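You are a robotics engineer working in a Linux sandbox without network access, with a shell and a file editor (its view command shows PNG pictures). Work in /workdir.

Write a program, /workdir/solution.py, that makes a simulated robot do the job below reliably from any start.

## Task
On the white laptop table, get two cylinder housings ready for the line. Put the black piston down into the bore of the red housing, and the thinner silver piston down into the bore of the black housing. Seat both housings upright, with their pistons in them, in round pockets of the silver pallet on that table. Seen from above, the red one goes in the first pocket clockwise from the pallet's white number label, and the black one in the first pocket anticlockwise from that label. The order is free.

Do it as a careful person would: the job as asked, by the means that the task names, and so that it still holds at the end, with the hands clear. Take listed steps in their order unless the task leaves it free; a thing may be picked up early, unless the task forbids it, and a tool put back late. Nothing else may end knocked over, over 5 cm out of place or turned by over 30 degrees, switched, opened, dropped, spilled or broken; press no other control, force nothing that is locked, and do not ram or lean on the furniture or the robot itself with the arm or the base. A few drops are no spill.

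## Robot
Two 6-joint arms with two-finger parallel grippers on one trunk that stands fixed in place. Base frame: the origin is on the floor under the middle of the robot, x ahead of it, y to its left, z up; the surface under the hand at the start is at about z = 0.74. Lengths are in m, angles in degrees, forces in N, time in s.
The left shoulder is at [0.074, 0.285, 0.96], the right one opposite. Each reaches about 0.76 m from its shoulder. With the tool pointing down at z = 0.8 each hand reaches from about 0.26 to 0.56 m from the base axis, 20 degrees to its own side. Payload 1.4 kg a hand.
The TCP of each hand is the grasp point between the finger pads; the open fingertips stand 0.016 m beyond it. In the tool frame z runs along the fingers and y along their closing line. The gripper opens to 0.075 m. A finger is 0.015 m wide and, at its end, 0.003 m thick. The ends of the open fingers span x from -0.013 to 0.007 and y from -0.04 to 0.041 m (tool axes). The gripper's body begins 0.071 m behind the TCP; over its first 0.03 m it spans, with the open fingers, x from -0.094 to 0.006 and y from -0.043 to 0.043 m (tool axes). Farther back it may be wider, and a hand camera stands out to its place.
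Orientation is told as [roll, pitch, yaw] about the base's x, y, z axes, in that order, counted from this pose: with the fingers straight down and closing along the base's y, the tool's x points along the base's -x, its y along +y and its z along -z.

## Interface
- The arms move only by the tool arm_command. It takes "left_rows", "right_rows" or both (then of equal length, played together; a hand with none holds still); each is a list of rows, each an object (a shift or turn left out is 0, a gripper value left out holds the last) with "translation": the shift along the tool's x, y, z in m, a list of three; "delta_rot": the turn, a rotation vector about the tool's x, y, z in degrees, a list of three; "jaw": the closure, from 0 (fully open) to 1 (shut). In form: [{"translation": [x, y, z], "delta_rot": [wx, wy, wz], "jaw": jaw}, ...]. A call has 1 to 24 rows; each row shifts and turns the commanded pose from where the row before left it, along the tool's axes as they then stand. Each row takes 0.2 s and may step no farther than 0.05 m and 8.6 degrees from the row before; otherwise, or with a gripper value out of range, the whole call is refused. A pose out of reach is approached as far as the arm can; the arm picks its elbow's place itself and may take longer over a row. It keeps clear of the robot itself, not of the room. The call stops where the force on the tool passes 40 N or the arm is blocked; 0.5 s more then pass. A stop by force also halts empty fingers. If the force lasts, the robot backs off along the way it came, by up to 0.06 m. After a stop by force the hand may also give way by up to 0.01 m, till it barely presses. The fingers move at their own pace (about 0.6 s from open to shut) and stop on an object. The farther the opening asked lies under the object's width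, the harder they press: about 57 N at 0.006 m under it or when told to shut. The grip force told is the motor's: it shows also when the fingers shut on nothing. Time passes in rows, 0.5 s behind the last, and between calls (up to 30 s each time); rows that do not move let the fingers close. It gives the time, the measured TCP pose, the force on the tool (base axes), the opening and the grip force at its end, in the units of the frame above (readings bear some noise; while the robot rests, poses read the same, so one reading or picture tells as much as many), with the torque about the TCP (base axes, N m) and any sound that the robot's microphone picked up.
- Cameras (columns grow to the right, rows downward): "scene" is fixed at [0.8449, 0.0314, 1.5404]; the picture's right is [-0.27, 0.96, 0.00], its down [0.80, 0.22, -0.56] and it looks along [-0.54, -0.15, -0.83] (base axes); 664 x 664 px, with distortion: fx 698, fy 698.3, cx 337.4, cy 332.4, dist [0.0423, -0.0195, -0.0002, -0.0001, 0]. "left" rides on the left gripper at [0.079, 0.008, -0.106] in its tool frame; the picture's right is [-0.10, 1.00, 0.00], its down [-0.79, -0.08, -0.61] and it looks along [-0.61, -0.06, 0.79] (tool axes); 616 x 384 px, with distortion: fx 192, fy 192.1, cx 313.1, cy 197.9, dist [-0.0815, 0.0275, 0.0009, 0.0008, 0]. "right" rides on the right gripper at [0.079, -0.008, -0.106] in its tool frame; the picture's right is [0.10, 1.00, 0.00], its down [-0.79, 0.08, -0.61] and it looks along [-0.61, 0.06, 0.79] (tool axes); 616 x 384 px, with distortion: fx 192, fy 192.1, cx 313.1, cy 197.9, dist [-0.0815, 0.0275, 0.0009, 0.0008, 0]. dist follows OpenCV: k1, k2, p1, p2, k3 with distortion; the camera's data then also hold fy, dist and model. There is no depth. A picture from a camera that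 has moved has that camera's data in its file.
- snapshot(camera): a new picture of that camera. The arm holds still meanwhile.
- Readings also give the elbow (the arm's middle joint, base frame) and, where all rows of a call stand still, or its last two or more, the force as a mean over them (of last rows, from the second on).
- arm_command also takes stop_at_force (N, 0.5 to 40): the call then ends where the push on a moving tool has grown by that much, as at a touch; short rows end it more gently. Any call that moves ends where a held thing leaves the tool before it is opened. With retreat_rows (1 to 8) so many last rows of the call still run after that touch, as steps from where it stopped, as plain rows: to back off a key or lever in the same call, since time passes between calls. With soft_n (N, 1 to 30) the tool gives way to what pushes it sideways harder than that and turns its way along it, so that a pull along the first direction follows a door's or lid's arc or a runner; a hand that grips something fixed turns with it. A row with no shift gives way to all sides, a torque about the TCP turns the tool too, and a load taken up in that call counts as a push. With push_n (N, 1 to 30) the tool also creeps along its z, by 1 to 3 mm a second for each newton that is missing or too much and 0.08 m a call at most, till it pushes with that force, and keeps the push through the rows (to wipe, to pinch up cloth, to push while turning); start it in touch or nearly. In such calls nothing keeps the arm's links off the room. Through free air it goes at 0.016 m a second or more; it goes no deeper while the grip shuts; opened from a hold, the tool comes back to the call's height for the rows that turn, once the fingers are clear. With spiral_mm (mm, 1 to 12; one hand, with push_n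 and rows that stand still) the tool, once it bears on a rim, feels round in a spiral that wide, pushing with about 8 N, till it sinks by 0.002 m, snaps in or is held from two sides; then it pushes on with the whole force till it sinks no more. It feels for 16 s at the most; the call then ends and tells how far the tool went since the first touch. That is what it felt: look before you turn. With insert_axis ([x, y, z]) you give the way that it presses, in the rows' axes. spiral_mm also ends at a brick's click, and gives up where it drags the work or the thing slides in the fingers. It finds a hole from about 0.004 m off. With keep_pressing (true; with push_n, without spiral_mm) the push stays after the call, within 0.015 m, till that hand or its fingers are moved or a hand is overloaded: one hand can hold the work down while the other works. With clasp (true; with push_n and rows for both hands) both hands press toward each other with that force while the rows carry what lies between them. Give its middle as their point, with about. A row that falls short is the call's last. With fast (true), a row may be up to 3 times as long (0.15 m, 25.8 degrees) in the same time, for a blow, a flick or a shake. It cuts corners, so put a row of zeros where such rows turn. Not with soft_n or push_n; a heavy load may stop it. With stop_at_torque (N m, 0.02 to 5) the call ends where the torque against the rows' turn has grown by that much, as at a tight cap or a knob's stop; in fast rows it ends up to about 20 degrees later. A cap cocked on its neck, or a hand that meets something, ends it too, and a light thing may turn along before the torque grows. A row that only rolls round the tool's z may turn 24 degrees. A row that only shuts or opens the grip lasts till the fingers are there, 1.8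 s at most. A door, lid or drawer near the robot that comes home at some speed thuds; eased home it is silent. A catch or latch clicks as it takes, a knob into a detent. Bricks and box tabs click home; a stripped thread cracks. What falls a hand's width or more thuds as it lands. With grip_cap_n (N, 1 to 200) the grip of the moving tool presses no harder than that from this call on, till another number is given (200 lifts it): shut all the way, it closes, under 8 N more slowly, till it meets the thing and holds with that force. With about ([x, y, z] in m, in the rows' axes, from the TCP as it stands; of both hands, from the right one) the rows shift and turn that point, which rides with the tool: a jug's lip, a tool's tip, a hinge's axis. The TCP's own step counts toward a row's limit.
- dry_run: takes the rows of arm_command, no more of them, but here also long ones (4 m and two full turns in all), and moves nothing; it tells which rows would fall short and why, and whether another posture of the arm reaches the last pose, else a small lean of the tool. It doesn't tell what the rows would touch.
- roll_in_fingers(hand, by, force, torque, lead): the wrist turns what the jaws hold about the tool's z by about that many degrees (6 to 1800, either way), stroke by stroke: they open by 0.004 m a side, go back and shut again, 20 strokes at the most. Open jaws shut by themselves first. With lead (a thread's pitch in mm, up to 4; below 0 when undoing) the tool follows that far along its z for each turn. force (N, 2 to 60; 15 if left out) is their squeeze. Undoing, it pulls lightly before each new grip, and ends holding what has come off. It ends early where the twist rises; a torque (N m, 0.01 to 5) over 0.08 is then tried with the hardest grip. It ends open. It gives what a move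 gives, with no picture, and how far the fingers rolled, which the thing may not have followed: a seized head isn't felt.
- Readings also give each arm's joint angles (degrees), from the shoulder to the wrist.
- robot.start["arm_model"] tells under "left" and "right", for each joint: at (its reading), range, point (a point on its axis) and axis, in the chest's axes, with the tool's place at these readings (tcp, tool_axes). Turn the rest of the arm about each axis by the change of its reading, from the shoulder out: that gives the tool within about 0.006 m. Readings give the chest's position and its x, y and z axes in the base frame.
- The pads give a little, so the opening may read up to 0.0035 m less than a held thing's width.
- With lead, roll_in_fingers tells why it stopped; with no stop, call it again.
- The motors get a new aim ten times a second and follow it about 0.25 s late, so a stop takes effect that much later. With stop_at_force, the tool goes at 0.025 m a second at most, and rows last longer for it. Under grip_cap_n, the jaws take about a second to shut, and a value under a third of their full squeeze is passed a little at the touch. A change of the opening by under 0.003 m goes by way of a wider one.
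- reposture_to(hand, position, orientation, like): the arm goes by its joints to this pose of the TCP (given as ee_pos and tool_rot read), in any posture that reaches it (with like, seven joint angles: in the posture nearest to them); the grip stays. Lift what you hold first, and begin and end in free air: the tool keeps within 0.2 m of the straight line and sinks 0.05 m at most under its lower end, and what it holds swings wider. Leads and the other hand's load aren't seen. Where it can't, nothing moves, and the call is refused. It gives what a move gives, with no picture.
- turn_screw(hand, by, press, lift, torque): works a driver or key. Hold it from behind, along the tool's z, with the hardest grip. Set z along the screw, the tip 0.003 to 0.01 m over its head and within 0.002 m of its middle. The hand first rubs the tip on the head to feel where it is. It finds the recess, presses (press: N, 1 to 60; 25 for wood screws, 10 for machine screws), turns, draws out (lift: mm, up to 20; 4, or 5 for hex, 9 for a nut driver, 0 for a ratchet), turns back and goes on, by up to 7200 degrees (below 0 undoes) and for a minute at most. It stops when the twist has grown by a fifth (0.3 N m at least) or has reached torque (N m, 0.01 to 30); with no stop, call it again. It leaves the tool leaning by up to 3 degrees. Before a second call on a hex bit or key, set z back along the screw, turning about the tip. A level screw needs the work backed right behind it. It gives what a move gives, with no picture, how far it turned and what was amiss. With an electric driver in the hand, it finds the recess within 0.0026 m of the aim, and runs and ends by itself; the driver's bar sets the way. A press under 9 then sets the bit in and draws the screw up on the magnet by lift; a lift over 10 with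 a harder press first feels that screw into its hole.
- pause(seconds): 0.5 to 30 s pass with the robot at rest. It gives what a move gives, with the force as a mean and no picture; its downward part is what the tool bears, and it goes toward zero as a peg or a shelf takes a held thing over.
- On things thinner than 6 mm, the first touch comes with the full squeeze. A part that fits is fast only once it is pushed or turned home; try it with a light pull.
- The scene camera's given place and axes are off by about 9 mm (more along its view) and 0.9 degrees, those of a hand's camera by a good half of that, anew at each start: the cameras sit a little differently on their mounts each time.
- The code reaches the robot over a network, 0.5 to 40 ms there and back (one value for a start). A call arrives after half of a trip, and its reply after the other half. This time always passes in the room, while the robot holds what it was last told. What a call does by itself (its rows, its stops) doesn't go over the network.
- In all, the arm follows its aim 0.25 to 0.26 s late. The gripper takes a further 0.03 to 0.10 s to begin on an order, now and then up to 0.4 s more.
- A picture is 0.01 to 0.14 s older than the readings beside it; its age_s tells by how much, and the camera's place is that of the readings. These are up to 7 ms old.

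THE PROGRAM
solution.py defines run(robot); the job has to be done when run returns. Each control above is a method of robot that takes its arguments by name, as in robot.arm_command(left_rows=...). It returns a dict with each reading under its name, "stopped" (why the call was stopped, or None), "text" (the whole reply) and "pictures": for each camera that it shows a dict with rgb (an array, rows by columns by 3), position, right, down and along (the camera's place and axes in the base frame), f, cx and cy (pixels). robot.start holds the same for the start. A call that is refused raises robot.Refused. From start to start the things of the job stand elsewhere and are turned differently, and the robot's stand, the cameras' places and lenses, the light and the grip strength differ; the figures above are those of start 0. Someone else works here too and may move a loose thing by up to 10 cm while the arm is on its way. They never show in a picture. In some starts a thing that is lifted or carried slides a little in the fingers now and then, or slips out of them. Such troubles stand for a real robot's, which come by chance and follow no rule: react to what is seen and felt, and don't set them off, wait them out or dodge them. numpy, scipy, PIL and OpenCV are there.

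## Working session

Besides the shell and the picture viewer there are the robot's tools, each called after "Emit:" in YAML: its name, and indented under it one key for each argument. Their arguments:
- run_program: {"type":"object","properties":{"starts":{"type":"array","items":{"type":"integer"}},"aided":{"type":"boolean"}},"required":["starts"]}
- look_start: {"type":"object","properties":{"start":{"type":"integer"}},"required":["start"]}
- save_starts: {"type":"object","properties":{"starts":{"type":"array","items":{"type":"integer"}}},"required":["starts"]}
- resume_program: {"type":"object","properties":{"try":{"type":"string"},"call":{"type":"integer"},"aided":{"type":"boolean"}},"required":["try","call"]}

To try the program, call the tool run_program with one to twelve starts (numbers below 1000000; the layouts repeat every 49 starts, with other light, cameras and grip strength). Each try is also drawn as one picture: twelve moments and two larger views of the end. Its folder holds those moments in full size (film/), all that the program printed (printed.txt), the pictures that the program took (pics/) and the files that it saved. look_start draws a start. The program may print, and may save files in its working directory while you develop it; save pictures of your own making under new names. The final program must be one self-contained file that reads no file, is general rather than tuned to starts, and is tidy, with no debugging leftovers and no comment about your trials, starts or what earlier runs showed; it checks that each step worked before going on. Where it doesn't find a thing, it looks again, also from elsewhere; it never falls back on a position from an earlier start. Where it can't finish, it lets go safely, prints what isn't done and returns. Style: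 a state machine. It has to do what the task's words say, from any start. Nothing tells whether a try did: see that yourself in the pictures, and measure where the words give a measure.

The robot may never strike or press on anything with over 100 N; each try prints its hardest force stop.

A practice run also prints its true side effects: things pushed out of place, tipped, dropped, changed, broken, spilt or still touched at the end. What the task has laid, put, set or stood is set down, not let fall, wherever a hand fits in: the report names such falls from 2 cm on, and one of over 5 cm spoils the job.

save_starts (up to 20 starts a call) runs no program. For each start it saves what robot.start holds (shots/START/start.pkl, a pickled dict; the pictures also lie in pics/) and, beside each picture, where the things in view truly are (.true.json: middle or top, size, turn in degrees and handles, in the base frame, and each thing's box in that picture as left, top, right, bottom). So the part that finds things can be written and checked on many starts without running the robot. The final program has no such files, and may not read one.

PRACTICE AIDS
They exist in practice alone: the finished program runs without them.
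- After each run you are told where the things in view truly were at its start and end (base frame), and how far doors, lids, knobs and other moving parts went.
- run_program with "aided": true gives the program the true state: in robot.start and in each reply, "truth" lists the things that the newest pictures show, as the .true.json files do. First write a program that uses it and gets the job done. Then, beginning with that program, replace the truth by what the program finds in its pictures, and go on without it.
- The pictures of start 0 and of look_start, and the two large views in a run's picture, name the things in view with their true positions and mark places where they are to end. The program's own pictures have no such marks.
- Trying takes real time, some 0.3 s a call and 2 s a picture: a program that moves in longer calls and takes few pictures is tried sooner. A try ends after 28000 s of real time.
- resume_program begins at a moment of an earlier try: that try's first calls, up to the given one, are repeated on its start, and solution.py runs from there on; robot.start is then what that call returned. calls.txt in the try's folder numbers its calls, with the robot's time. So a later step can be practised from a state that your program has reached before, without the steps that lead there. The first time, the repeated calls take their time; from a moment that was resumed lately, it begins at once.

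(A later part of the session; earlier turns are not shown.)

```bash
cd /workdir/dev; cat src/60_plan.py src/55_world.py
```

```text
# ---------------------------------------------------------------- planning
# A hold is the pose of a held part in the tool frame. The pads keep the part's axis in their plane, so a
# hold has one angle, its lean: how far the fingers lean from the vertical when the part is upright.

OPENING = {"housing": 56 * MM, "piston": 24 * MM}
RELEASE = {"housing": 56 * MM, "piston": 12 * MM}                   # wider, fingers in a bore would grip it from inside
FINGERTIP_Z = 16 * MM
FAR, NEAR, AT_PART = range(3)                                       # the stops on the way to a grasp
STAND_OFFS = np.array([60, 28, 0]) * MM

# Spheres (x, y, z, radius in mm) that fill a finger, with y counted outward from its pad, and the hand.
FINGER_SPHERES = np.array(
    [(x, size, z, size) for xs, z, size in (((-1, 5), 14.5, 1.7), ((-7, -1, 4.5), 8, 2.3), ((-16, -6, 4), 0, 2.8),
                                            ((-25, -11, 3), -11, 4), ((-35, -16, 2), -24, 5.5), ((-49, -24, 0), -39, 8),
                                            ((-84, -62, -32, -2), -57, 11)) for x in xs]) * MM
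HAND_SPHERES = np.array(
    [(x, y, -77, 11) for x in (-83, -63, -43, -23, -3) for y in (-33, -11, 11, 33) if abs(y) > 20 or abs(x + 43) > 30]
    + [(x, y, z, 3) for x in (-91, 4) for y in (-40, 40) for z in (-73, -84)]
    + [(-44, 0, z, 31) for z in (-105, -130)] + [(-80, 0, -96, 17)] + [(x, 0, -124, 7) for x in range(0, 75, 15)]) * MM
CAMERA_SPHERE = np.array([0, 0, -18, 19]) * MM

# A part goes into its hole tilted: it lands short of the hole and slides toward its low edge till that edge
# finds the far wall. Each step gives its foot's place ahead of and above the pocket's floor or the bore's mouth,
# and the share of the tilt. From the landing on they aim beyond what the part can reach, so the soft arm presses.
SLIDES = {"housing": np.array([(-7, 14, 1), (-7, 1, 1), (0, -1, 1), (7, -2, 1), (3, -5, 0)]) * [MM, MM, 1],
          "piston": np.array([(-6, 10, 1), (-6, -3, 1), (1, -6, 1), (4, -10, 1), (0.5, -10, 0.35)]) * [MM, MM, 1]}
SLIDE_TILTS = {"housing": {8: 0, -8: 8}, "piston": {20: 0, 12: 0.3, 28: 0.3, -14: 1.5}}       # degrees: cost
SKEWS = {"housing": np.radians([0, 8]), "piston": np.radians([0, 8, 16, 25, 35, 45])}
CLEAR_OF_DISC = np.radians([-80, 125])                              # at other leans the pads meet a piston's disc first
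DETOUR_COST = 6.0
# The ranges of a bent grasp: the tool's azimuth, lean and roll; where the pads meet the part, across and from their
# tips; the slant of the first draw back; and the shift and the turn of the second.
BENT_GRASP = np.r_[np.radians([(-200, 200), (0, 75), (-200, 200)]), np.array([(-7, 3), (3, 6)]) * MM,
                   np.radians([(-80, 80)]), np.array([(-70, 70), (-70, 70), (0, 70)]) * MM, np.radians([(-25, 25)] * 3)]
HARD_GRASP, HOPELESS_GRASP = 6.0, 60.0                              # costs


def skew_cost(part, skew):
    return (skew / (12 * DEG if part.kind == "piston" else 9 * DEG)) ** 2


def lean_of(axes_in_tool):
    return np.arctan2(-axes_in_tool[..., 0], -axes_in_tool[..., 2])


def hold_with(origin, lean):
    return frame(origin, tool_axes(0, lean, 0).T)


def squared_up(part, hold):
    """The hold as the closed pads make it: centred between them, with the part's axis in their plane."""
    turned = hold_with(np.zeros(3), lean_of(hold[:3, 2]))
    return shifted(turned, carry(hold, part.grip_point) * [1, 0, 1] - carry(turned, part.grip_point))


def finger_height(hold):
    """How far the fingertips stay above the foot of a held part."""
    return carry(inverse(hold), Fingers.corners)[:, 2].min()


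def load_spheres(part, hold):
    """Spheres that fill a held part, in the tool frame."""
    size = 4 * MM
    around = (part.radius - size) * heading(np.arange(8) * 45 * DEG)
    levels = (size,) if part.kind == "piston" else (size, part.height - size)
    points = np.vstack([around + z * Z for z in levels])
    return np.c_[carry(hold, points), np.full(len(points), size)]


@dataclass
class Grasp:
    cost: float
    stops: np.ndarray           # poses of the tool on the way in, counted from the part's grip point

    @property
    def axes(self):
        return self.stops[..., AT_PART, :3, :3]

    def tool(self, part, pose, stop=AT_PART):
        return shifted(self.stops[..., stop, :, :], carry(pose, part.grip_point))


@dataclass
class Slide:
    cost: float
    spin: float                 # bearing of the hand
    plane: float                # bearing of the plane in which the arm bends
    tilt: float

    def tool(self, hold, target, step):
        ahead, up, share = step
        origin = target + np.asarray(np.sign(self.tilt) * ahead)[..., None] * heading(self.plane) + up * Z
        axes = turns(Z, self.plane) @ turns(Y, share * self.tilt) @ turns(Z, self.spin - self.plane)
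        return frame(origin, axes) @ inverse(hold)

    def progress(self, foot, target):
        """How far a part's foot is ahead of and above the target."""
        return np.sign(self.tilt) * (foot - target) @ heading(self.plane), (foot - target)[2]


@dataclass
class SetDown:
    cost: float
    pose: np.ndarray            # of the part as it touches the table


class Planner:
    """Chooses poses and ways for one arm that keep clear of all that the world holds."""

    def __init__(self, arm, world):
        self.arm, self.world = arm, world

    def strain(self, postures, opening, margins, without=(), load=np.zeros((0, 4)), near_lid=False):
        """Cost of postures for coming near things and joint limits; infinite where they touch or are out of reach.

        `margins` are the gaps wished for at the fingers with their load, and at the rest of the arm.
        """
        costs = joint_strain(postures - self.arm.offsets[:6])
        for stop in self.arm.stopped_at:
            costs += 4 * np.nan_to_num(np.exp(-0.5 * (length(postures - stop) / (8 * DEG)) ** 2))
        valid = np.isfinite(costs)
        links = link_frames(self.arm.base, postures[valid])
        fingers = [(FINGER_SPHERES + [0, opening / 2, 0, 0]) * [1, side, 1, 1] for side in (-1, 1)]
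        camera = np.r_[carry(self.arm.mount, CAMERA_SPHERE[:3]), CAMERA_SPHERE[3]]
        forearm = [(x, 0, FOREARM[2], 0.048) for x in np.linspace(0, FOREARM[0], 5)]
        wrist = [(0, 0, 0, 0.046)] + [(WRIST_LINK, 0, z, 0.036) for z in (0, 0.03, 0.058)]
        groups = [(links[-1], np.vstack([*fingers, load]), margins[0]), (links[-1], np.vstack([HAND_SPHERES, camera]), margins[1]),
                  (links[2], np.array(forearm), margins[1]), (links[3], np.array(wrist), margins[1])]
        solids = [TABLE, *self.world.obstacles(without)] + [self.world.lid_zone()] * (not near_lid)
        lack = np.zeros((len(solids), valid.sum()))
        for (origins, axes), spheres, wished in groups:
            middle = spheres[:, :3].mean(0)
            size = (length(spheres[:, :3] - middle) + spheres[:, 3]).max()
            for solid, worst in zip(solids, lack):
                near = solid.distance(origins + axes @ middle) < size + wished
                gaps = solid.distance(origins[near, None] + spheres[:, :3] @ axes[near].swapaxes(1, 2)) - spheres[:, 3]
                worst[near] = np.maximum(worst[near], 1 - gaps.min(1) / wished)
        costs[valid] += np.sum(3 * lack ** 2 + 30 * (lack - 0.7).clip(0) + 1000 * (lack - 1).clip(0), 0)
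        return costs

    def close_strain(self, tools, opening, most=25, **options):
        """The strain of tool poses for work close to things, with a preference for a straight wrist."""
        postures = solve_joints(self.arm.base, tools)
        costs = self.strain(postures, opening, (8 * MM, 20 * MM), **options)
        costs += np.nan_to_num(0.5 * postures[..., WRIST_YAW] ** 2 + 0.15 * postures[..., ROLL] ** 2)
        return np.where(costs < most, costs, np.inf)

    def way(self, goal, margin, load=np.zeros((0, 4))):
        """Postures from here to a goal: the straight way in joint angles, raised or drawn in where it must be."""
        arm = self.arm
        line = np.array([arm.joints, *arm.rows_to(arm.joints, goal, 0.55), goal])
        rises = np.array([0, 10, 20, 32, 46, 62, 80, 100, 125, 155, 190, 230]) * MM
        pulls = np.array([0, 20, 45, 80, 125]) * MM
        shifts = rises[:, None, None] * Z - pulls[:, None] * heading(line[:, SWING])[:, None, None]
        tools = shifted(tool_pose(arm.base, line)[:, None, None], shifts)
        postures = solve_joints(arm.base, tools)
        postures[:, 0, 0] = line
        costs = self.strain(postures, arm.width, (margin, margin + 10 * MM), load=load)
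        costs[[0, -1], 0, 0] = 0
        nodes, edges = np.arange(costs.size).reshape(costs.shape), []
        for step in itertools.product((0, 1), (-1, 0, 1), (-1, 0, 1)):
            here, there = (tuple(slice(max(sign * d, 0), n + min(sign * d, 0)) for d, n in zip(step, costs.shape)) for sign in (-1, 1))
            distance = length(tools[there][..., :3, 3] - tools[here][..., :3, 3]) + 0.01
            edges.append(np.stack([distance * (1 + costs[here] + costs[there]), nodes[here], nodes[there]]).reshape(3, -1))
        weights, starts, ends = np.hstack(edges)[:, np.isfinite(np.hstack(edges)[0])]
        graph = sparse.csr_matrix((weights, (starts.astype(int), ends.astype(int))), (costs.size,) * 2)
        before, route = dijkstra(graph, indices=0, return_predecessors=True)[1], [nodes[-1, 0, 0]]
        while route[-1] > 0:
            route.append(before[route[-1]])
        if route[-1] < 0 or costs.flat[route].max() > max(60, 1.2 * costs[1, 0, 0]):
            return None
        return list(postures.reshape(-1, 6)[route[-2::-1]])

    def viewpoint(self, target, distance, lean, roll, side, margin, load):
        """A posture from which the hand's camera sees a place from about this distance, or None.

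        `side` is how far the hand is wished to point aside from the line from the shoulder to the place.
        """
        arm = self.arm
        rolls = [0] if len(load) else span(60 * DEG, 30 * DEG)
        aside, leans, rolled, farther = grid(span(90 * DEG, 15 * DEG), np.arange(-20, 51, 5) * DEG, rolls, [1, 1.2, 1.5, 1.9]).T
        axes = tool_axes(bearing(target - arm.base) + aside, leans, roll + rolled)
        sights = (axes @ unit(np.array([-0.33, 0, 1]))) * distance * farther[:, None]
        postures = solve_joints(arm.base, frame(target - sights - axes @ arm.mount[:3, 3], axes))
        costs = self.strain(postures, arm.width, (margin, margin), load=load)
        costs += (aside - side) ** 2 + 3 * (leans - lean) ** 2 + 3 * rolled ** 2 + 2 * (farther - 1)
        costs += 12 * screened(self.world.obstacles(), target - sights, target)
        return postures[costs.argmin()] if costs.min() < 16 else None

    def slide(self, part, hold):
        """The best way to slide a part that is held so into its place, or None."""
        target = self.entry(part)
        aside, tilts = grid(span(100 * DEG, 10 * DEG), list(SLIDE_TILTS[part.kind])).T
        spins = bearing(target - self.arm.base) + aside
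        planes = np.nan_to_num(solve_joints(self.arm.base, frame(target, turns(Z, spins)) @ inverse(hold), stretch=True)[:, SWING])
        slides, steps = Slide(0, spins, planes, tilts * DEG), SLIDES[part.kind]
        sunk = steps[-1] * [0, part.kind == "piston", 1]
        without = [part, self.world.housing_for.get(part)]
        costs = np.max([self.close_strain(slides.tool(hold, target, step), OPENING[part.kind], without=without)
                        for step in (steps[0] + [0, 0.02, 0], steps[0], steps[0] + [0.015, -0.009, 0], sunk)], 0)
        lean = lean_of(hold[:3, 2]) - tilts * DEG
        costs += [SLIDE_TILTS[part.kind][tilt] for tilt in tilts] + 2 * (lean - 15 * DEG) ** 2 + 0.5 * aside ** 2
        costs += (min(lean_of(hold[:3, 2]) / DEG + 8, 0) / 6) ** 2      # the camera would look along the part's axis
        best = costs.argmin()
        return Slide(costs[best], spins[best], planes[best], tilts[best] * DEG) if np.isfinite(costs[best]) else None

    def entry(self, part):
        """The place from which the steps of a part's slide are counted."""
        seat = self.world.seat(part)[:3, 3]
        return seat if part.kind == "housing" else seat + (RED_HOUSING.height - BORE_FLOOR) * Z

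    def free_spots(self, part):
        """A few places on the table, well within reach, where a part can be set down and taken again."""
        spots = carry(self.world.cell, grid(np.arange(0.06, 0.35, 0.02), np.arange(-0.06, 0.39, 0.02), [0.005]))
        gaps = np.min([solid.distance(spots) for solid in self.world.obstacles([part])], 0) - part.radius
        costs = 30 * (0.05 - gaps).clip(0) + 6 * np.abs(length((spots - self.arm.base)[:, :2]) - 0.41)
        chosen = []
        for spot in spots[np.argsort(costs)][np.sort(costs) < 1.5]:
            if all(length(spot - other) > 0.07 for other in chosen):
                chosen.append(spot)
        return chosen[:4]

    def set_down(self, part, hold):
        """The best way to put a held part on the table: so that it comes to stand upright, or else on its side."""
        lying = part.lying_tilt
        options = [(tilt * DEG, (tilt / 20) ** 2) for tilt in range(-30, 31, 10)] + [(-lying, DETOUR_COST), (lying, DETOUR_COST)]
        poses, costs = [], []
        for rank, spot in enumerate(self.free_spots(part)):
            for (tilt, cost), aside in itertools.product(options, span(150 * DEG, 30 * DEG)):
                axes = turn((bearing(spot - self.arm.base) + aside) * Z) @ turn(tilt * Y)
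                poses.append(frame(part.resting(spot, axes[:, 2], TABLE_Z)[:3, 3], axes))
                costs.append(cost + 0.1 * rank + (abs(tilt) == lying) * abs(np.cos(aside)))
        if not poses:
            return None
        tools = np.array(poses) @ inverse(hold)
        costs += np.max([self.close_strain(shifted(tools, up * Z), OPENING[part.kind], without=[part]) for up in (0, 0.04)], 0)
        return SetDown(costs.min(), poses[costs.argmin()]) if np.isfinite(costs.min()) else None

    def blindness(self, tools, place, opening):
        """For each pose of the tool, the share of a small thing at a place that the hand's camera would not see."""
        in_tool = (ball(place, 8 * MM) - tools[:, None, :3, 3]) @ tools[:, :3, :3]
        behind_things = screened(self.world.obstacles(), (tools @ self.arm.mount)[:, :3, 3], place)
        return np.maximum(behind_things, 1 - self.arm.would_show(in_tool, opening).mean(-1))

    def grasp_costs(self, part, grasps, most=25):
        """What each of an array of grasps costs at the part, on the way in, for a poor view and for being skew."""
        pose, opening = self.world.parts[part], OPENING[part.kind]
        strain = functools.partial(self.close_strain, most=most, without=[part], near_lid=True)
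        costs = strain(grasps.tool(part, pose), opening)
        if part.kind == "piston":
            costs[np.digitize(lean_of(pose[:3, 2] @ grasps.axes), CLEAR_OF_DISC) != 1] = np.inf
        left = np.isfinite(costs)
        if left.any():
            far, near, at_part = (grasps.tool(part, pose, stop)[left] for stop in (FAR, NEAR, AT_PART))
            way_in = np.array([between(at_part, near, 0.5), *(between(near, far, third / 3) for third in range(3))])
            costs[left] = (np.maximum(costs[left], strain(at_part, part.grip_width))
                           + 0.7 * strain(way_in, opening).max(0) + 0.3 * strain(far, opening, near_lid=False)
                           + 1.5 * self.blindness(near, part.middle(pose), opening)
                           + 12 * self.blindness(far, part.middle(pose), opening))
        for failed in self.world.failed_grips[part]:
            costs += 1.5 * np.exp(4 * (np.sum(grasps.axes * failed, (1, 2)) - 3))
        return costs + skew_cost(part, np.arcsin(grasps.axes[:, :, 1] @ pose[:3, 2]))

    def grasps(self, part, skew):
        """For each lean at which a part can be taken, the best straight grasp whose closing line is so skew to it."""
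        pose, found = self.world.parts[part], {}
        aside, leans, skews = grid(span(175 * DEG, 7 * DEG), span(145 * DEG, 5 * DEG), sorted({-skew, skew})).T
        spins = bearing(pose[:3, 3] - self.arm.base) + aside
        axes = upright_to(pose[:3, 2]) @ turns(Z, spins) @ turns(X, skews) @ tool_axes(0, leans, 0)
        downward = axes[:, 2, 2] < -0.45
        axes, leans = axes[downward, None], leans[downward]
        for (bite, shallow), slant in itertools.product(((6 * MM, 0), (3 * MM, 1.5)), (0, 3)):
            away = unit(Z - slant * axes[..., 2] - axes[..., 1] * axes[..., 2:, 1])
            stops = frame(STAND_OFFS[:, None] * away - axes[..., 2] * (FINGERTIP_Z - bite), axes)
            costs = self.grasp_costs(part, Grasp(0, stops)) + shallow + 0.07 * slant
            for index in np.flatnonzero(np.isfinite(costs)):
                if leans[index] not in found or costs[index] < found[leans[index]].cost:
                    found[leans[index]] = Grasp(costs[index], stops[index])
        return sorted(found.values(), key=lambda grasp: grasp.cost)

    def bent_grasps(self, part, choices):
        """The grasps and bent ways in that rows of choices, within BENT_GRASP, stand for; each with its cost."""
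        azimuth, lean, roll, off_middle, bite, slant = choices[:, :6].T
        axes = tool_axes(azimuth, lean, roll)
        at_part = frame(-off_middle[:, None] * axes[..., 0] - (FINGERTIP_Z - bite)[:, None] * axes[..., 2], axes)
        near = shifted(at_part, -STAND_OFFS[NEAR] * (axes @ turns(Y, slant))[..., 2])
        grasps = Grasp(0, np.stack([twisted(near, choices[:, 6:]), near, at_part], 1))
        costs = self.grasp_costs(part, grasps, np.inf)
        costs += 0.5 * (6 * MM - bite) / MM + (off_middle / (4 * MM)) ** 2 + np.sum(choices[:, 9:] ** 2, 1) / 0.3
        return replace(grasps, cost=costs)

    def bent_grasp(self, part, seed):
        """A grasp for a narrow place, found by scattering tries ever more closely round the best ones so far."""
        random, (low, high) = np.random.default_rng(seed), BENT_GRASP.T
        choices = random.uniform(low, high, (40000, len(low)))
        for spread in np.geomspace(0.15, 0.01, 30):
            grasps = self.bent_grasps(part, choices)
            order = np.argsort(grasps.cost)[:25]
            steps = random.normal(0, spread, (500, len(low))) * (high - low) * (random.random((500, len(low))) < 0.35)
            choices = np.r_[choices[order], (random.choice(choices[order], 500) + steps).clip(low, high)]
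        return Grasp(grasps.cost[order[0]], grasps.stops[order[0]])

    def onward(self, part, hold, detour):
        """The better of sliding a held part into its place and setting it down for a new grip, or None."""
        slide = self.slide(part, hold)
        if slide and slide.cost < detour:
            return slide
        down = self.set_down(part, hold)
        steps = [slide, down and replace(down, cost=down.cost + detour)]
        return min(filter(None, steps), key=lambda step: step.cost, default=None)

    def with_onward(self, part, grasp, detour):
        """The grasp with the cost of the best putting down that it allows added to its own."""
        pose = self.world.parts[part]
        step = self.onward(part, squared_up(part, inverse(grasp.tool(part, pose)) @ pose), detour)
        return replace(grasp, cost=grasp.cost + (step.cost if step else np.inf))

    def grasp(self, part, detour, bent_too):
        """The grasp that is best together with the putting down that it allows; its cost is infinite if none will do."""
        best, by_cost = Grasp(np.inf, None), operator.attrgetter("cost")
        for skew in SKEWS[part.kind]:
            for grasp in self.grasps(part, skew) if skew_cost(part, skew) + 1 < best.cost else []:
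                if grasp.cost < best.cost:
                    best = min(best, self.with_onward(part, grasp, detour), key=by_cost)
        if bent_too and best.cost > HARD_GRASP + detour:
            grasp = min((self.bent_grasp(part, seed) for seed in range(3)), key=by_cost)
            if grasp.cost < HOPELESS_GRASP:
                best = min(best, self.with_onward(part, grasp, detour), key=by_cost)
        return best

    def still_suits(self, grasp, part, planned):
        """Whether a grasp that was planned for one pose of a part will do for the pose that it has now."""
        pose = self.world.parts[part]
        if length(pose[:3, 3] - planned[:3, 3]) > 20 * MM or angle_between(pose[:3, 2], planned[:3, 2]) > 6 * DEG:
            return False
        return self.grasp_costs(part, replace(grasp, stops=grasp.stops[None]), np.inf)[0] < grasp.cost + 3
# ---------------------------------------------------------------- what stands where

@dataclass
class Solid:
    """A box, or a cylinder about its z axis: the pose of its middle and its half sizes."""
    pose: np.ndarray
    half: np.ndarray
    is_round: bool = False

    def distance(self, points):
        local = np.abs((points - self.pose[:3, 3]) @ self.pose[:3, :3])
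        beyond = [local[..., axis] - self.half[axis] for axis in range(3)]
        if self.is_round:
            beyond[:2] = [np.hypot(local[..., 0], local[..., 1]) - self.half[0]]
        return np.sqrt(sum(gap.clip(0) ** 2 for gap in beyond)) + np.maximum.reduce(beyond).clip(None, 0)

    def blocks(self, starts, ends):
        """Whether the straight ways between these points pass through it; a cylinder counts as a box."""
        start, step = (starts - self.pose[:3, 3]) @ self.pose[:3, :3], (ends - starts) @ self.pose[:3, :3] + 1e-12
        near, far = np.sort([(-self.half - start) / step, (self.half - start) / step], 0)
        return np.maximum(near.max(-1), 0) < np.minimum(far.min(-1), 1)


def box(pose, low, high):
    """A box by two opposite corners, in mm in a frame."""
    low, high = np.array(low) * MM, np.array(high) * MM
    return Solid(pose @ frame((low + high) / 2), (high - low) / 2)


TABLE = box(frame(TABLE_Z * Z), (-900, -1200, -200), (1500, 1200, 0))
HOUSING_TOP_Z = Pallet.top_z - Pallet.pocket_depth + RED_HOUSING.height
FLOORS = (TABLE_Z, Pallet.top_z, HOUSING_TOP_Z, TABLE_Z + Cell.laptop_height)


class World:
    """The poses of the cell, the pallet and the parts, as far as they are known."""
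    pocket_sides = {RED_HOUSING: -1, BLACK_HOUSING: 1}      # clockwise and anticlockwise from the label
    housing_for = {BLACK_PISTON: RED_HOUSING, SILVER_PISTON: BLACK_HOUSING}

    def __init__(self):
        self.cell = self.pallet = None
        self.parts = {}
        self.placed = set()
        self.ends_told = set()                      # housings of which it has been seen which end is open
        self.failed_grips = defaultdict(list)       # of each part, the tool's axes
        self.false_finds = defaultdict(list)        # of each part, places where it proved not to be

    def seat(self, part):
        """The pose in which a part is to end."""
        if part.kind == "housing":
            return self.pallet @ frame([*Pallet.pocket * [1, self.pocket_sides[part]], -Pallet.pocket_depth])
        housing = self.housing_for[part]
        return (self.parts[housing] if housing in self.placed else self.seat(housing)) @ frame(BORE_FLOOR * Z)

    def over_pallet(self, place):
        return self.pallet is not None and np.all(np.abs(carry(inverse(self.pallet), place)[:2]) < Pallet.half_size)

    def on_pallet(self):
        return {part: pose for part, pose in self.parts.items() if self.over_pallet(part.middle(pose))}

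    def move_pallet(self, pose):
        """Take a new pose of the pallet; what stands on it goes with it."""
        pose = levelled(pose, Pallet.top_z)
        for part, before in self.on_pallet().items():
            self.parts[part] = pose @ inverse(self.pallet) @ before
        self.pallet = pose

    def floor_at(self, place):
        """Height of what a part would stand on at a place; None off the table."""
        if self.over_pallet(place):
            seated = self.placed.intersection(self.pocket_sides)
            taken = any(length((self.seat(housing)[:3, 3] - place)[:2]) < housing.radius for housing in seated)
            return HOUSING_TOP_Z if taken else Pallet.top_z
        spot = tuple(map(float, carry(inverse(self.cell), place)[:2]))
        for area, height in ((Cell.laptop, Cell.laptop_height), (Cell.table, 0)):
            if cv2.pointPolygonTest(np.float32(area), spot, False) > 0:
                return TABLE_Z + height
        return None

    def furniture(self):
        """The laptop with its lid, plug and lead, the next station, and the robot's own beam, trunk and shoulders."""
        solids = [box(self.cell, (-370, -12, 0), (0, 250, 24)),
                  box(self.cell @ Laptop.lid, (-370, -4, -4), (0, 250, 7)),
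                  box(self.cell, (0, 152, 0), (36, 168, 30)),
                  box(self.cell, (445, -500, -200), (1200, 290, 85)),
                  box(self.cell, (520, -500, 0), (1200, 290, 250)),
                  box(frame(), (-60, -425, 825), (190, 425, 895)),
                  box(frame(), (-60, -60, 825), (60, 60, 1400)),
                  *(Solid(frame([0.06, y, 0.985]), np.array([0.07, 0.07, 0.095]), True) for y in (-0.3, 0.3))]
        for start, end in zip(Cell.lead, Cell.lead[1:]):
            stretch = self.cell @ frame([*start, 0], turn(bearing(end - start) * Z))
            solids.append(box(stretch, (0, -4, 0), (length(end - start) / MM, 4, 15 if start[0] < 0.1 else 10)))
        return solids

    def lid_zone(self):
        """The space round and under the laptop's lid, which the hand enters only on the way to a grasp."""
        return box(self.cell @ Laptop.lid, (-370, -4, -14), (12, 262, 200))

    def obstacles(self, without=()):
        """All that stands on or over the table: the furniture, the pallet and the parts."""
        solids = self.furniture()
        if self.pallet is not None:
            solids.append(box(self.pallet, (*-Pallet.half_size / MM, -41), (*Pallet.half_size / MM, 0)))
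        for part, pose in self.parts.items():
            if part not in without:
                half = np.array([part.radius, part.radius, 0.5 * part.height])
                solids.append(Solid(pose @ frame(half[2] * Z), half, True))
        return solids


def ball(place, size):
    return place + size * np.r_[np.eye(3), -np.eye(3)]


def screened(solids, eyes, place, size=10 * MM):
    """For each eye, the share of a ball round a place that those solids hide which are not at the place itself."""
    others = [solid for solid in solids if solid.distance(place) > 3 * MM]
    return np.any([solid.blocks(ball(place, size), eyes[..., None, :]) for solid in others], 0).mean(-1)
```

```bash
cd /workdir/dev; cat src/65_watch.py src/40_arm.py
```

```text
# ---------------------------------------------------------------- keeping track

PALLET_SUPPORT = 0.45
PALLET_NOISE = [0.5 * MM] * 3 + [0.15 * DEG] * 3
PART_NOISE = [1 * MM] * 6
ARM_ERROR = 12 * MM                             # the most by which a thing seems to move from one posture to another
HEIGHT, PLACE, HEIGHT_AND_TILT, WHOLE_POSE = [2], [0, 1, 2], [2, 3, 4], [0, 1, 2, 3, 4, 5]
SURE, LIKELY, POSSIBLE = 0.82, 0.68, 0.55       # merits of a part's fit


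def discover(view, world, part, centre, half, least):
    """Look for a part within `half` of a place, on anything that it might rest on; whether it fits with the least merit."""
    solids = world.obstacles([part])
    taken = [(other.middle(pose), other.radius + 4 * MM) for other, pose in world.parts.items()
             if other not in world.placed | {part}]
    taken += [(place, 15 * MM) for place in world.false_finds[part] if least < SURE]

    def possible(place, floor):
        return (world.floor_at(place) == floor and view.scale(place) * part.radius > 4.8
                and all(length((place - middle)[:2]) > size for middle, size in taken)
                and screened(solids, view.eye, np.r_[place[:2], floor + part.height], 0) == 0)

    found, housing = None, world.housing_for.get(part)
    for floor in FLOORS:
        if floor != HOUSING_TOP_Z:
            fit = search_part(view, part, centre, half, floor, functools.partial(possible, floor=floor))
        elif housing in world.placed:
            fit = fit_resting(view, part.perched, [world.seat(housing)[:3, 3]], 16 * MM, floor - 2 * MM)
        else:
            continue
        if fit and fit.merit > least and possible(part.middle(fit.pose), floor):
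            found, least = come_to_rest(part, fit.pose, fit.covariance, floor), fit.merit + 0.05
        if found is not None and least > 0.95:
            break
    if found is not None:
        world.parts[part] = found
        world.ends_told.discard(part)
    return found is not None


def come_to_rest(part, pose, covariance, floor):
    """A fitted pose brought onto its floor, mostly along the line of sight, where the fit is least sure."""
    pose = shifted(pose, covariance[:3, 2] / (covariance[2, 2] + PART_NOISE[2] ** 2) * (floor - part.lowest(pose)))
    upright = abs(pose[2, 2]) > np.cos(8 * DEG)
    return part.resting(part.middle(pose), np.sign(pose[2, 2]) * Z if upright else pose[:3, 2], floor)


class Observer:
    """Brings the world and an arm's offsets up to date from that arm's pictures."""

    def __init__(self, arm, world):
        self.arm, self.world = arm, world

    def pallet(self, view, held=()):
        """Whether the pallet shows within a finger's width of where it was."""
        clear = view.without([*self.world.on_pallet().items(), *held])
        guess, _ = best_shift(clear, Pallet, self.world.pallet, grid(span(15 * MM, MM), span(15 * MM, MM), span(5 * MM, 5 * MM)))
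        fit = fit_outline(clear, Pallet, guess, [5 * MM] * 3 + [1.5 * DEG] * 3, reach=3)
        if fit.support < PALLET_SUPPORT or fit.evidence < 20:
            return False
        self.world.move_pallet(self.arm.correct(view, fit, levelled(fit.pose, Pallet.top_z), HEIGHT_AND_TILT, PALLET_NOISE))
        return True

    def laptop(self, view):
        """Place the laptop anew, if enough of its corner shows."""
        clear = view.without(self.world.parts.items())
        guess, _ = best_shift(clear, Laptop, self.world.cell, grid(span(18 * MM, 1.5 * MM), span(18 * MM, 1.5 * MM), [0]))
        fit = fit_outline(clear, Laptop, guess, [5 * MM, 5 * MM, 1.5 * MM, 0.5 * DEG, 0.5 * DEG, DEG])
        if fit.support > 0.55 and fit.evidence > 40:
            self.world.cell = levelled(fit.pose, TABLE_Z)

    def in_front_hidden(self, view, place):
        """A copy of the view without the parts that are nearer than a place."""
        distance = length(place - view.eye) - 3 * MM
        return view.without((part, pose) for part, pose in self.world.parts.items() if length(part.middle(pose) - view.eye) < distance)

    def part(self, view, part, half, anew=False, known=HEIGHT):
        """Whether a loose part shows within `half` of where it was, or None if that place is out of sight.

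        `anew` also asks how it lies. In the `known` directions, a small difference is put down to the arm.
        """
        world = self.world
        on_pallet = part in world.on_pallet()
        if on_pallet:
            self.pallet(view)
        before = world.parts[part]
        middle = part.middle(before)
        floor = world.floor_at(middle) or TABLE_Z
        may_be_sunk = on_pallet and part.kind == "housing" and before[2, 2] > 0.7
        shape = part.sunk if may_be_sunk else part.perched if floor == HOUSING_TOP_Z else part
        clear = shape.undisturbed(self.in_front_hidden(view, middle), middle)
        fit = fit_part(clear, shape, [before], half, 2 * DEG if tilt_of(before) < DEG else 6 * DEG)
        if anew and not may_be_sunk:
            fit = max(fit, fit_resting(clear, shape, [middle], half, floor), key=lambda fit: fit.merit)
        _, pixels, _ = in_picture(clear, shape.outline(carry(inverse(before), view.eye)), before)
        in_sight = clear.shows(pixels).mean() - screened(world.obstacles(), view.eye, middle, 8 * MM) > 0.6
        if fit.merit < (POSSIBLE if in_sight else SURE):
            return False if in_sight else None
        pose = fit.pose
        if fit.merit > LIKELY and not on_pallet:
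            known = known if length(part.middle(pose) - middle) < ARM_ERROR else HEIGHT
            pose = self.arm.correct(view, fit, part.resting(middle, pose[:3, 2], floor), known, PART_NOISE)
        if not may_be_sunk:
            pose = come_to_rest(part, pose, fit.covariance, floor)
        world.parts[part] = self.ends(view, part, pose) if anew and part.kind == "housing" else pose
        return True

    def ends(self, view, part, pose):
        """A housing's new pose with the open end where the picture shows it, or else where it was."""
        told, kept = right_way_up(view, part, pose), pose[:3, 2] @ self.world.parts[part][:3, 2]
        if told is not None:
            self.world.ends_told.add(part)
            return told
        if abs(kept) < 0.8:
            self.world.ends_told.discard(part)
        return pose if kept > -0.2 else end_for_end(part, pose)

    def neighbours(self, view, part):
        """Place anew the loose parts near a part, which the fingers must miss."""
        world = self.world
        for other, pose in list(world.parts.items()):
            if other != part and other not in world.on_pallet() and length(pose[:3, 3] - world.parts[part][:3, 3]) < 0.12:
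                fit = fit_part(view, other, [pose], 16 * MM, 2 * DEG if tilt_of(pose) < DEG else 6 * DEG)
                if fit.merit > LIKELY:
                    world.parts[other] = come_to_rest(other, fit.pose, fit.covariance, other.lowest(pose))

    def hold(self, view, part, hold):
        """The hold as the picture shows it; the part may have sunk or turned between the pads."""
        tool, shape = self.arm.tool, part.aloft
        gripped = frame(carry(hold, part.grip_point))
        closing = tool[:3, 1]
        across = unit(np.cross(closing, part.middle(tool @ hold) - view.eye))
        shifts = grid(np.arange(-4, 21) * MM, span(2 * MM, MM)) @ [closing * closing[2] - Z, across]
        turned = [gripped @ frame(rotation=turn(angle * Y)) @ inverse(gripped) @ hold for angle in span(35 * DEG, 7 * DEG)]
        starts = sorted((best_shift(view, shape, tool @ guess, shifts) for guess in turned), key=lambda start: -start[1])
        axes, spread = np.c_[across, closing, np.cross(across, closing)], np.array([1.5 * MM, 0.5 * MM, 0.6 * MM, 0.5 * DEG, 2 * DEG, 0.5 * DEG])
        kept, *slid = (fit_outline(view, shape, pose, spread, axes, 3) for pose in [tool @ hold] + [pose for pose, _ in starts[:3]])
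        best = max(kept, *slid, key=lambda fit: 1.2 * fit.evidence + 3 if fit is kept else fit.evidence)
        if best.support < 0.3:
            return hold
        seen = inverse(tool) @ best.pose
        return hold_with(seen[:3, 3], lean_of(seen[:3, 2]))

    def housing(self, view, part, held=()):
        """Whether a housing may be in its pocket; where it shows well, it is placed anew."""
        clear, seat = view.without(held), self.world.seat(part)
        fit = fit_outline(clear, part.sunk, seat, [0.8 * MM] * 2 + [0.2 * MM] + [0.3 * DEG] * 3, reach=2.5)
        if fit.support > 0.3:
            self.world.parts[part] = fit.pose
        return fit.support > 0.3 or fit.seen < 0.3 or likeness(clear, part.sunk, seat) > 0.5

    def seating(self, view, part):
        """How much better a housing fits down in its pocket than any other way, from -1 to 1, and the best other pose."""
        seat, shape = self.world.seat(part), part.sunk
        on_rim = [part.resting(seat[:3, 3] - MM * way, unit(Z + 0.115 * way), seat[2, 3]) for way in heading(np.arange(6) * 60 * DEG)]
        spread = [0.4 * MM] * 2 + [0.2 * MM] + [0.3 * DEG] * 3
        down, *rivals = (fit_outline(view, shape, pose, spread, reach=2) for pose in [seat, *on_rim])
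        loose = fit_part(view, shape, [shifted(seat, Pallet.pocket_depth * Z), *on_rim], 12 * MM, 4 * DEG)
        if loose.merit > POSSIBLE and (length(loose.pose[:3, 3] - seat[:3, 3]) > 3.5 * MM or tilt_of(loose.pose) > 4 * DEG):
            rivals.append(loose)
        rival = max(rivals, key=lambda fit: fit.evidence)
        if max(down.support, rival.support) < 0.35:
            return (0.0 if likeness(view, shape, seat) > 0.65 else -0.5), None
        return (down.evidence - rival.evidence) / max(down.evidence, rival.evidence), rival.pose

    def piston_seated(self, view, part):
        """Whether a piston's rod stands in the bore as low as it can, with nothing of its colour on the housing's top."""
        seat, housing = self.world.seat(part), self.world.housing_for[part]
        shifts = grid(span(MM, 0.5 * MM), span(MM, 0.5 * MM), np.arange(-3, 26) * MM)
        pose, score = best_shift(view, RodEnd(part), seat, shifts)
        radii = np.mean([radius for radius, _ in housing.rings]), housing.radius - 3.5 * MM
        face = np.vstack([ring(radius, housing.height - BORE_FLOOR, 36, 0)[:, :3] for radius in radii])
        face = face[~part.covers(face, carry(inverse(seat), view.eye))]
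        pixels = view.project(np.vstack([carry(seat, face), carry(pose, ring(3 * MM, part.height, 12, 0)[:, :3])]))
        face, end = np.split(np.log(sample(view.rgb @ RodEnd.channel, pixels) + 10) * (1 if part.shiny else -1), [-12])
        contrast = end.mean() - np.median(face)
        strays = np.mean(face - np.median(face) > 0.6 * contrast)
        return score > 8.5 and pose[2, 3] - seat[2, 3] < 5 * MM and contrast > 0.55 and strays < 0.13
# ---------------------------------------------------------------- one arm

FULL_OPEN = 0.075
GRIP_FORCE = 30
ROW_SHIFT, ROW_TURN, ROWS_A_CALL = 0.04, 8 * DEG, 24
STICTION = np.array([0.22, 0.7, 0.6, 0.4, 0.3, 0.25]) * DEG     # how far a joint trails its aim
OFFSET_DRIFT, DRIFT_SPAN = 1 * DEG, 50 * DEG                    # how much the offsets change, over how far a move
MOST_DROOP, MOST_SHORTFALL = 1.5 * DEG, 25 * MM                 # of a joint and of the tool, with nothing in the way
SWING, WRIST_YAW, ROLL = 0, 4, 5


class Interrupted(Exception):
    """A move ended early: the arm met something, fell short or lost what it held."""


class Arm:
    """Moves one arm and keeps an estimate of how its true pose differs from the readings.

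    `offsets` holds what is to be added to the six joint readings and to the x and y of the shoulder, `doubt` their
    covariance. They change with the posture, so away from the last picture they fall back to their usual values.
    """

    def __init__(self, robot, side):
        self.robot, self.side = robot, side
        self.shoulder = np.array([*robot.start["arm_model"][side]["point"][0][:2], SHOULDER_Z])
        self.take(robot.start)
        self.aim, self.droop = self.read.copy(), np.zeros(6)
        self.mount = inverse(tool_pose(self.shoulder, self.read)) @ camera_pose(robot.start["pictures"][side])
        self.offsets = np.zeros(8)
        self.doubt = np.diag([3 * DEG] * 6 + [0.015] * 2) ** 2
        self.usual_offsets, self.usual_doubt = self.offsets, self.doubt
        self.calibrated = False
        self.last_seen_at = self.read
        self.stopped_at = []

    def take(self, reply):
        roll, pitch, yaw = np.radians(reply[self.side + "_tool_rot"])
        rotation = turn(yaw * Z) @ turn(pitch * Y) @ turn(roll * X) @ TOOL_DOWN
        self.read = solve_joints(self.shoulder, frame(reply[self.side + "_ee_pos"], rotation), stretch=True)
        self.width, self.told_joints = reply[self.side + "_width"], list(reply[self.side + "_joint angles"])

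    @property
    def base(self):
        return self.shoulder + [*self.offsets[6:], 0]

    @property
    def joints(self):
        return self.read + self.offsets[:6]

    @property
    def tool(self):
        return tool_pose(self.base, self.joints)

    def posture(self, tool):
        """Joint angles for a pose of the tool, or for the nearest that the stretched arm reaches."""
        joints = solve_joints(self.base, tool, stretch=True)
        return np.clip(joints - self.offsets[:6], JOINT_LOW, JOINT_HIGH) + self.offsets[:6]

    def call(self, control, **arguments):
        try:
            reply = control(**arguments)
        except self.robot.Refused as refusal:
            raise Interrupted(str(refusal)) from refusal
        self.take(reply)
        if reply["stopped"] or "out of reach" in reply["text"]:
            self.aim = self.read
            self.stopped_at.append(self.joints)
            raise Interrupted(reply["stopped"] or "out of reach")

    def play(self, rows, **options):
        self.call(self.robot.arm_command, **{self.side + "_rows": rows}, **options)

    def anchor(self):
        """Command the tool's present pose outright. Rows count from the commanded pose, which a stop leaves unknown."""
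        aim = np.clip(self.read + self.droop, JOINT_LOW, JOINT_HIGH)
        pose = tool_pose(self.shoulder, aim)
        angles = Rotation.from_matrix(pose[:3, :3] @ TOOL_DOWN.T).as_euler("xyz", degrees=True)
        self.call(self.robot.reposture_to, hand=self.side, position=pose[:3, 3].tolist(), orientation=angles.tolist(),
                  like=self.told_joints)
        self.aim = aim

    def command(self, aims):
        """Play joint aims, one a row."""
        for first in range(0, len(aims), ROWS_A_CALL):
            batch = aims[first:first + ROWS_A_CALL]
            poses = [tool_pose(self.shoulder, aim) for aim in [self.aim, *batch]]
            steps = [inverse(before) @ after for before, after in zip(poses, poses[1:])]
            self.play([{"translation": step[:3, 3].tolist(), "delta_rot": (turn_of(step[:3, :3]) / DEG).tolist()} for step in steps])
            self.aim = batch[-1]

    def rows_to(self, start, end, pace):
        """Joint aims on the straight line between two postures, in steps that a row may take."""
        for count in itertools.count(1):
            aims = np.linspace(start, end, count + 1)
            origins, axes = link_frames(self.shoulder, aims)[-1]
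            cosines = (np.sum(axes[1:] * axes[:-1], (1, 2)) - 1) / 2
            if length(np.diff(origins, axis=0)).max() <= pace * ROW_SHIFT and cosines.min() >= np.cos(pace * ROW_TURN):
                return list(aims[1:])

    def travel(self, postures, pace, frozen=(), in_air=True):
        """Go through true postures, aiming past each by what the joints' friction holds back.

        In free air, what is missing at the end tells how far the joints droop there.
        """
        aims, start = [self.aim], self.joints
        for before, posture in zip([start, *postures], postures):
            aim = posture - self.offsets[:6] + self.droop + STICTION * np.tanh((posture - before) / (0.15 * DEG))
            aim[list(frozen)] = (self.read + self.droop)[list(frozen)]
            aims += self.rows_to(aims[-1], aim, pace)
        self.command(aims[1:])
        if in_air:
            if length((tool_pose(self.base, postures[-1]) - self.tool)[:3, 3]) > MOST_SHORTFALL:
                self.stopped_at.append(self.joints)
                raise Interrupted("something holds the arm back")
            moved = np.abs(postures[-1] - start) > 0.5 * DEG
            self.droop = (self.droop + 0.6 * moved * (postures[-1] - self.joints)).clip(-MOST_DROOP, MOST_DROOP)

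    def move(self, tool, pace=0.3, in_air=True):
        """Take the tool to a pose nearby on a straight line."""
        start = self.tool
        shares = np.linspace(0, 1, int(length((tool - start)[:3, 3]) / 0.015) + 2)[1:]
        self.travel([self.posture(between(start, tool, share)) for share in shares], pace, in_air=in_air)

    def home_in(self, tool, tolerance):
        """Move to a pose nearby, and once or twice again if the tool comes to rest off it."""
        for _ in range(3):
            if length(tool[:3, 3] - self.tool[:3, 3]) > tolerance:
                self.move(tool, 0.25)

    def rise(self, height):
        self.move(shifted(self.tool, height * Z), in_air=False)

    def nudge(self, point, goal, direction):
        """Bring a point of the tool frame level with a goal along one direction, by shaking a single joint."""
        at_rest = self.read + self.droop
        for _ in range(4):
            place = carry(self.tool, point)
            error = (goal - place) @ direction
            if abs(error) < 0.4 * MM:
                break
            joint = WRIST_YAW if abs(error) < 4 * MM else SWING
            step = error / (jacobian(self.base, self.joints, place)[:3, joint] @ direction)
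            at_rest[joint] = self.read[joint] + self.droop[joint] + step
            swings = np.sign(step) * STICTION[joint] * np.array([3, -2.6, 2.3, -1.9, 1.6, -1.2, 0])
            self.command(list(at_rest + np.outer(swings, np.eye(6)[joint])))

    def set_opening(self, opening):
        """Ease the joints' strain, so that nothing jerks, then move the fingers and wait for them."""
        self.command(self.rows_to(self.aim, self.read + self.droop, 0.5))
        row = {"jaw": float(np.clip(1 - opening / FULL_OPEN, 0, 1))}
        for _ in range(5):
            before = self.width
            self.play([row], grip_cap_n=GRIP_FORCE)
            if abs(self.width - opening) < 1.5 * MM or abs(self.width - before) < 0.4 * MM:
                break

    def keep_calibration(self):
        self.usual_offsets, self.usual_doubt = self.offsets, self.doubt + np.diag([OFFSET_DRIFT] * 6 + [0, 0]) ** 2
        self.calibrated = True

    def look(self):
        picture = self.robot.snapshot(camera=self.side)["pictures"][self.side]
        moved = length((self.read - self.last_seen_at) * [1, 1, 1, 1, 1, 0.5]) + 2 * DEG
        if self.calibrated:
            kept = np.exp(-0.5 * (moved / DRIFT_SPAN) ** 2)
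            self.offsets = kept * self.offsets + (1 - kept) * self.usual_offsets
            self.doubt = kept ** 2 * self.doubt + (1 - kept ** 2) * self.usual_doubt
        else:
            self.doubt = self.doubt + np.diag([OFFSET_DRIFT * moved / DRIFT_SPAN] * 6 + [0, 0]) ** 2
        self.last_seen_at = self.read
        view = View(picture, self.tool @ self.mount)
        Fingers(self.width).hide(view, self.tool)
        return view

    def would_show(self, points, opening):
        """Whether points of the tool frame would be in the hand's picture, with the fingers at this opening."""
        view = View(self.robot.start["pictures"][self.side], self.mount)
        Fingers(opening).hide(view, frame())
        return view.shows(view.project(points), 12)

    def correct(self, view, fit, truth, known, noise):
        """Improve the offsets by a fit whose true pose is known in some components of its twist.

        The view is moved with the arm, and the fit's pose is returned as it then stands.
        """
        seen = inverse(view.pose) @ fit.pose
        slopes = np.c_[jacobian(self.base, self.joints, fit.pose[:3, 3]), np.eye(6, 2)][known]
        spread = slopes @ self.doubt @ slopes.T + (fit.covariance + np.diag(noise) ** 2)[np.ix_(known, known)]
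        gain = self.doubt @ slopes.T @ np.linalg.inv(spread)
        self.offsets = self.offsets + gain @ twist_between(fit.pose, truth)[known]
        self.doubt = self.doubt - gain @ slopes @ self.doubt
        view.pose = self.tool @ self.mount
        return view.pose @ seen

    def find_mount(self, view):
        """Place the camera on the hand from where it sees the open fingers; whether they were clear."""
        fingers, bare = Fingers(self.width), copy.copy(view)
        bare.pose, bare.hidden = self.mount, 0 * view.hidden
        shifts = grid(span(0.016, MM), span(0.016, MM), span(0.012, 3 * MM)) @ self.mount[:3, :3].T
        guess, _ = best_shift(bare, fingers, frame(), shifts)
        fit = fit_outline(bare, fingers, guess, [0.01] * 3 + [0.3 * DEG] * 3, reach=3)
        if fit.support < 0.55:
            return False
        self.mount = inverse(fit.pose) @ self.mount
        view.pose, view.hidden = self.tool @ self.mount, bare.hidden
        fingers.hide(view, self.tool)
        return True
```

```bash
cd /workdir/dev; awk 'length>120 {print FILENAME":"FNR": "length": "$0}' src/*.py; cat ed.py
```

```text
src/20_edges.py:166: 130:         moves = np.array([axis + 0 * points for axis in np.eye(3)] + [np.cross(axis, points - pose[:3, 3]) for axis in np.eye(3)])
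src/30_shapes.py:180: 124:                          + [line(radius * out + top * Z, radius * out + (top - 6 * MM) * Z, 3, out, sign) for out in sides])
src/40_arm.py:88: 133:             self.play([{"translation": step[:3, 3].tolist(), "delta_rot": (turn_of(step[:3, :3]) / DEG).tolist()} for step in steps])
src/50_find.py:64: 127:     drawn = [np.round((points - Cell.work_middle[:2]) / step + middle).astype(np.int32) for points in (Cell.lead, Cell.laptop)]
src/50_find.py:69: 129:     guesses = [levelled(guess @ frame(-Cell.work_middle @ turn(-yaw * Z), turn(yaw * Z)), TABLE_Z) for yaw in span(3 * DEG, DEG)]
src/50_find.py:72: 127:     fits = [fit_outline(view, Cell, start, [0.008] * 3 + [0.7 * DEG] * 3, reach=reach) for start in starts for reach in (3, 7)]
src/50_find.py:86: 121:         other = cv2.dilate(cv2.morphologyEx(other, cv2.MORPH_OPEN, np.ones((2, 2), np.uint8)), np.ones((5, 5), np.uint8))
src/50_find.py:105: 129:     shades, covered = cv2.split(cv2.GaussianBlur(cv2.resize(canvas, (columns, rows), interpolation=cv2.INTER_AREA), (0, 0), 0.7))
src/60_plan.py:127: 131:         groups = [(links[-1], np.vstack([*fingers, load]), margins[0]), (links[-1], np.vstack([HAND_SPHERES, camera]), margins[1]),
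src/60_plan.py:162: 135:             here, there = (tuple(slice(max(sign * d, 0), n + min(sign * d, 0)) for d, n in zip(step, costs.shape)) for sign in (-1, 1))
src/60_plan.py:164: 123:             edges.append(np.stack([distance * (1 + costs[here] + costs[there]), nodes[here], nodes[there]]).reshape(3, -1))
src/60_plan.py:181: 128:         aside, leans, rolled, farther = grid(span(90 * DEG, 15 * DEG), np.arange(-20, 51, 5) * DEG, rolls, [1, 1.2, 1.5, 1.9]).T
src/60_plan.py:195: 131:         planes = np.nan_to_num(solve_joints(self.arm.base, frame(target, turns(Z, spins)) @ inverse(hold), stretch=True)[:, SWING])
src/60_plan.py:226: 129:         options = [(tilt * DEG, (tilt / 20) ** 2) for tilt in range(-30, 31, 10)] + [(-lying, DETOUR_COST), (lying, DETOUR_COST)]
src/60_plan.py:236: 127:         costs += np.max([self.close_strain(shifted(tools, up * Z), OPENING[part.kind], without=[part]) for up in (0, 0.04)], 0)
src/60_plan.py:319: 121:         """The grasp that is best together with the putting down that it allows; its cost is infinite if none will do."""
src/65_watch.py:12: 124:     """Look for a part within `half` of a place, on anything that it might rest on; whether it fits with the least merit."""
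src/65_watch.py:57: 129:         guess, _ = best_shift(clear, Pallet, self.world.pallet, grid(span(15 * MM, MM), span(15 * MM, MM), span(5 * MM, 5 * MM)))
src/65_watch.py:61: 124:         self.world.move_pallet(self.arm.correct(view, fit, levelled(fit.pose, Pallet.top_z), HEIGHT_AND_TILT, PALLET_NOISE))
src/65_watch.py:67: 122:         guess, _ = best_shift(clear, Laptop, self.world.cell, grid(span(18 * MM, 1.5 * MM), span(18 * MM, 1.5 * MM), [0]))
src/65_watch.py:75: 135:         return view.without((part, pose) for part, pose in self.world.parts.items() if length(part.middle(pose) - view.eye) < distance)
src/65_watch.py:122: 122:             if other != part and other not in world.on_pallet() and length(pose[:3, 3] - world.parts[part][:3, 3]) < 0.12:
src/65_watch.py:134: 123:         turned = [gripped @ frame(rotation=turn(angle * Y)) @ inverse(gripped) @ hold for angle in span(35 * DEG, 7 * DEG)]
src/65_watch.py:135: 121:         starts = sorted((best_shift(view, shape, tool @ guess, shifts) for guess in turned), key=lambda start: -start[1])
src/65_watch.py:136: 145:         axes, spread = np.c_[across, closing, np.cross(across, closing)], np.array([1.5 * MM, 0.5 * MM, 0.6 * MM, 0.5 * DEG, 2 * DEG, 0.5 * DEG])
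src/65_watch.py:137: 132:         kept, *slid = (fit_outline(view, shape, pose, spread, axes, 3) for pose in [tool @ hold] + [pose for pose, _ in starts[:3]])
src/65_watch.py:153: 122:         """How much better a housing fits down in its pocket than any other way, from -1 to 1, and the best other pose."""
src/65_watch.py:155: 134:         on_rim = [part.resting(seat[:3, 3] - MM * way, unit(Z + 0.115 * way), seat[2, 3]) for way in heading(np.arange(6) * 60 * DEG)]
src/65_watch.py:159: 124:         if loose.merit > POSSIBLE and (length(loose.pose[:3, 3] - seat[:3, 3]) > 3.5 * MM or tilt_of(loose.pose) > 4 * DEG):
src/65_watch.py:167: 122:         """Whether a piston's rod stands in the bore as low as it can, with nothing of its colour on the housing's top."""
src/70_job.py:5: 138: CALIBRATION_LOOKS = ((0.27, 0, 0), (0.21, 25, 30), (0.17, 5, -20), (0.24, 35, -30), (0.2, -10, 40), (0.3, 15, 0))   # distance, lean, roll
src/70_job.py:6: 137: LOOKOUTS = np.array([[110, 80], [-20, -70], [300, 40], [120, 300], [310, 260], [260, -200], [-120, 330]]) * MM      # in the cell's frame
src/70_job.py:38: 126:             if self.visits[name, self.part] > VISITS_A_PART.get(name, VISITS_A_PART[None]) and self.part not in self.given_up:
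src/70_job.py:219: 132:             grasp = Planner(other, self.world).grasp(self.part, self.detour, bent_too=self.grasp.cost == np.inf and self.well_known)
src/70_job.py:275: 125:         """Note that the grasp has failed, and draw back to examine the part; if it keeps failing, it may not be the part."""
def sub(f,a,b,n=1):
    f='/workdir/dev/'+(f if not f[0].isdigit() else 'src/'+f)
    s=open(f).read(); assert s.count(a)>=1,(f,a); open(f,'w').write(s.replace(a,b) if n==0 else s.replace(a,b,n))
def block(f,start,end,new):
    g='/workdir/dev/'+(f if not f[0].isdigit() else 'src/'+f)
    s=open(g).read(); i=s.index(start); j=s.index(end,i+1) if end else len(s); open(g,'w').write(s[:i]+new+s[j:])
```

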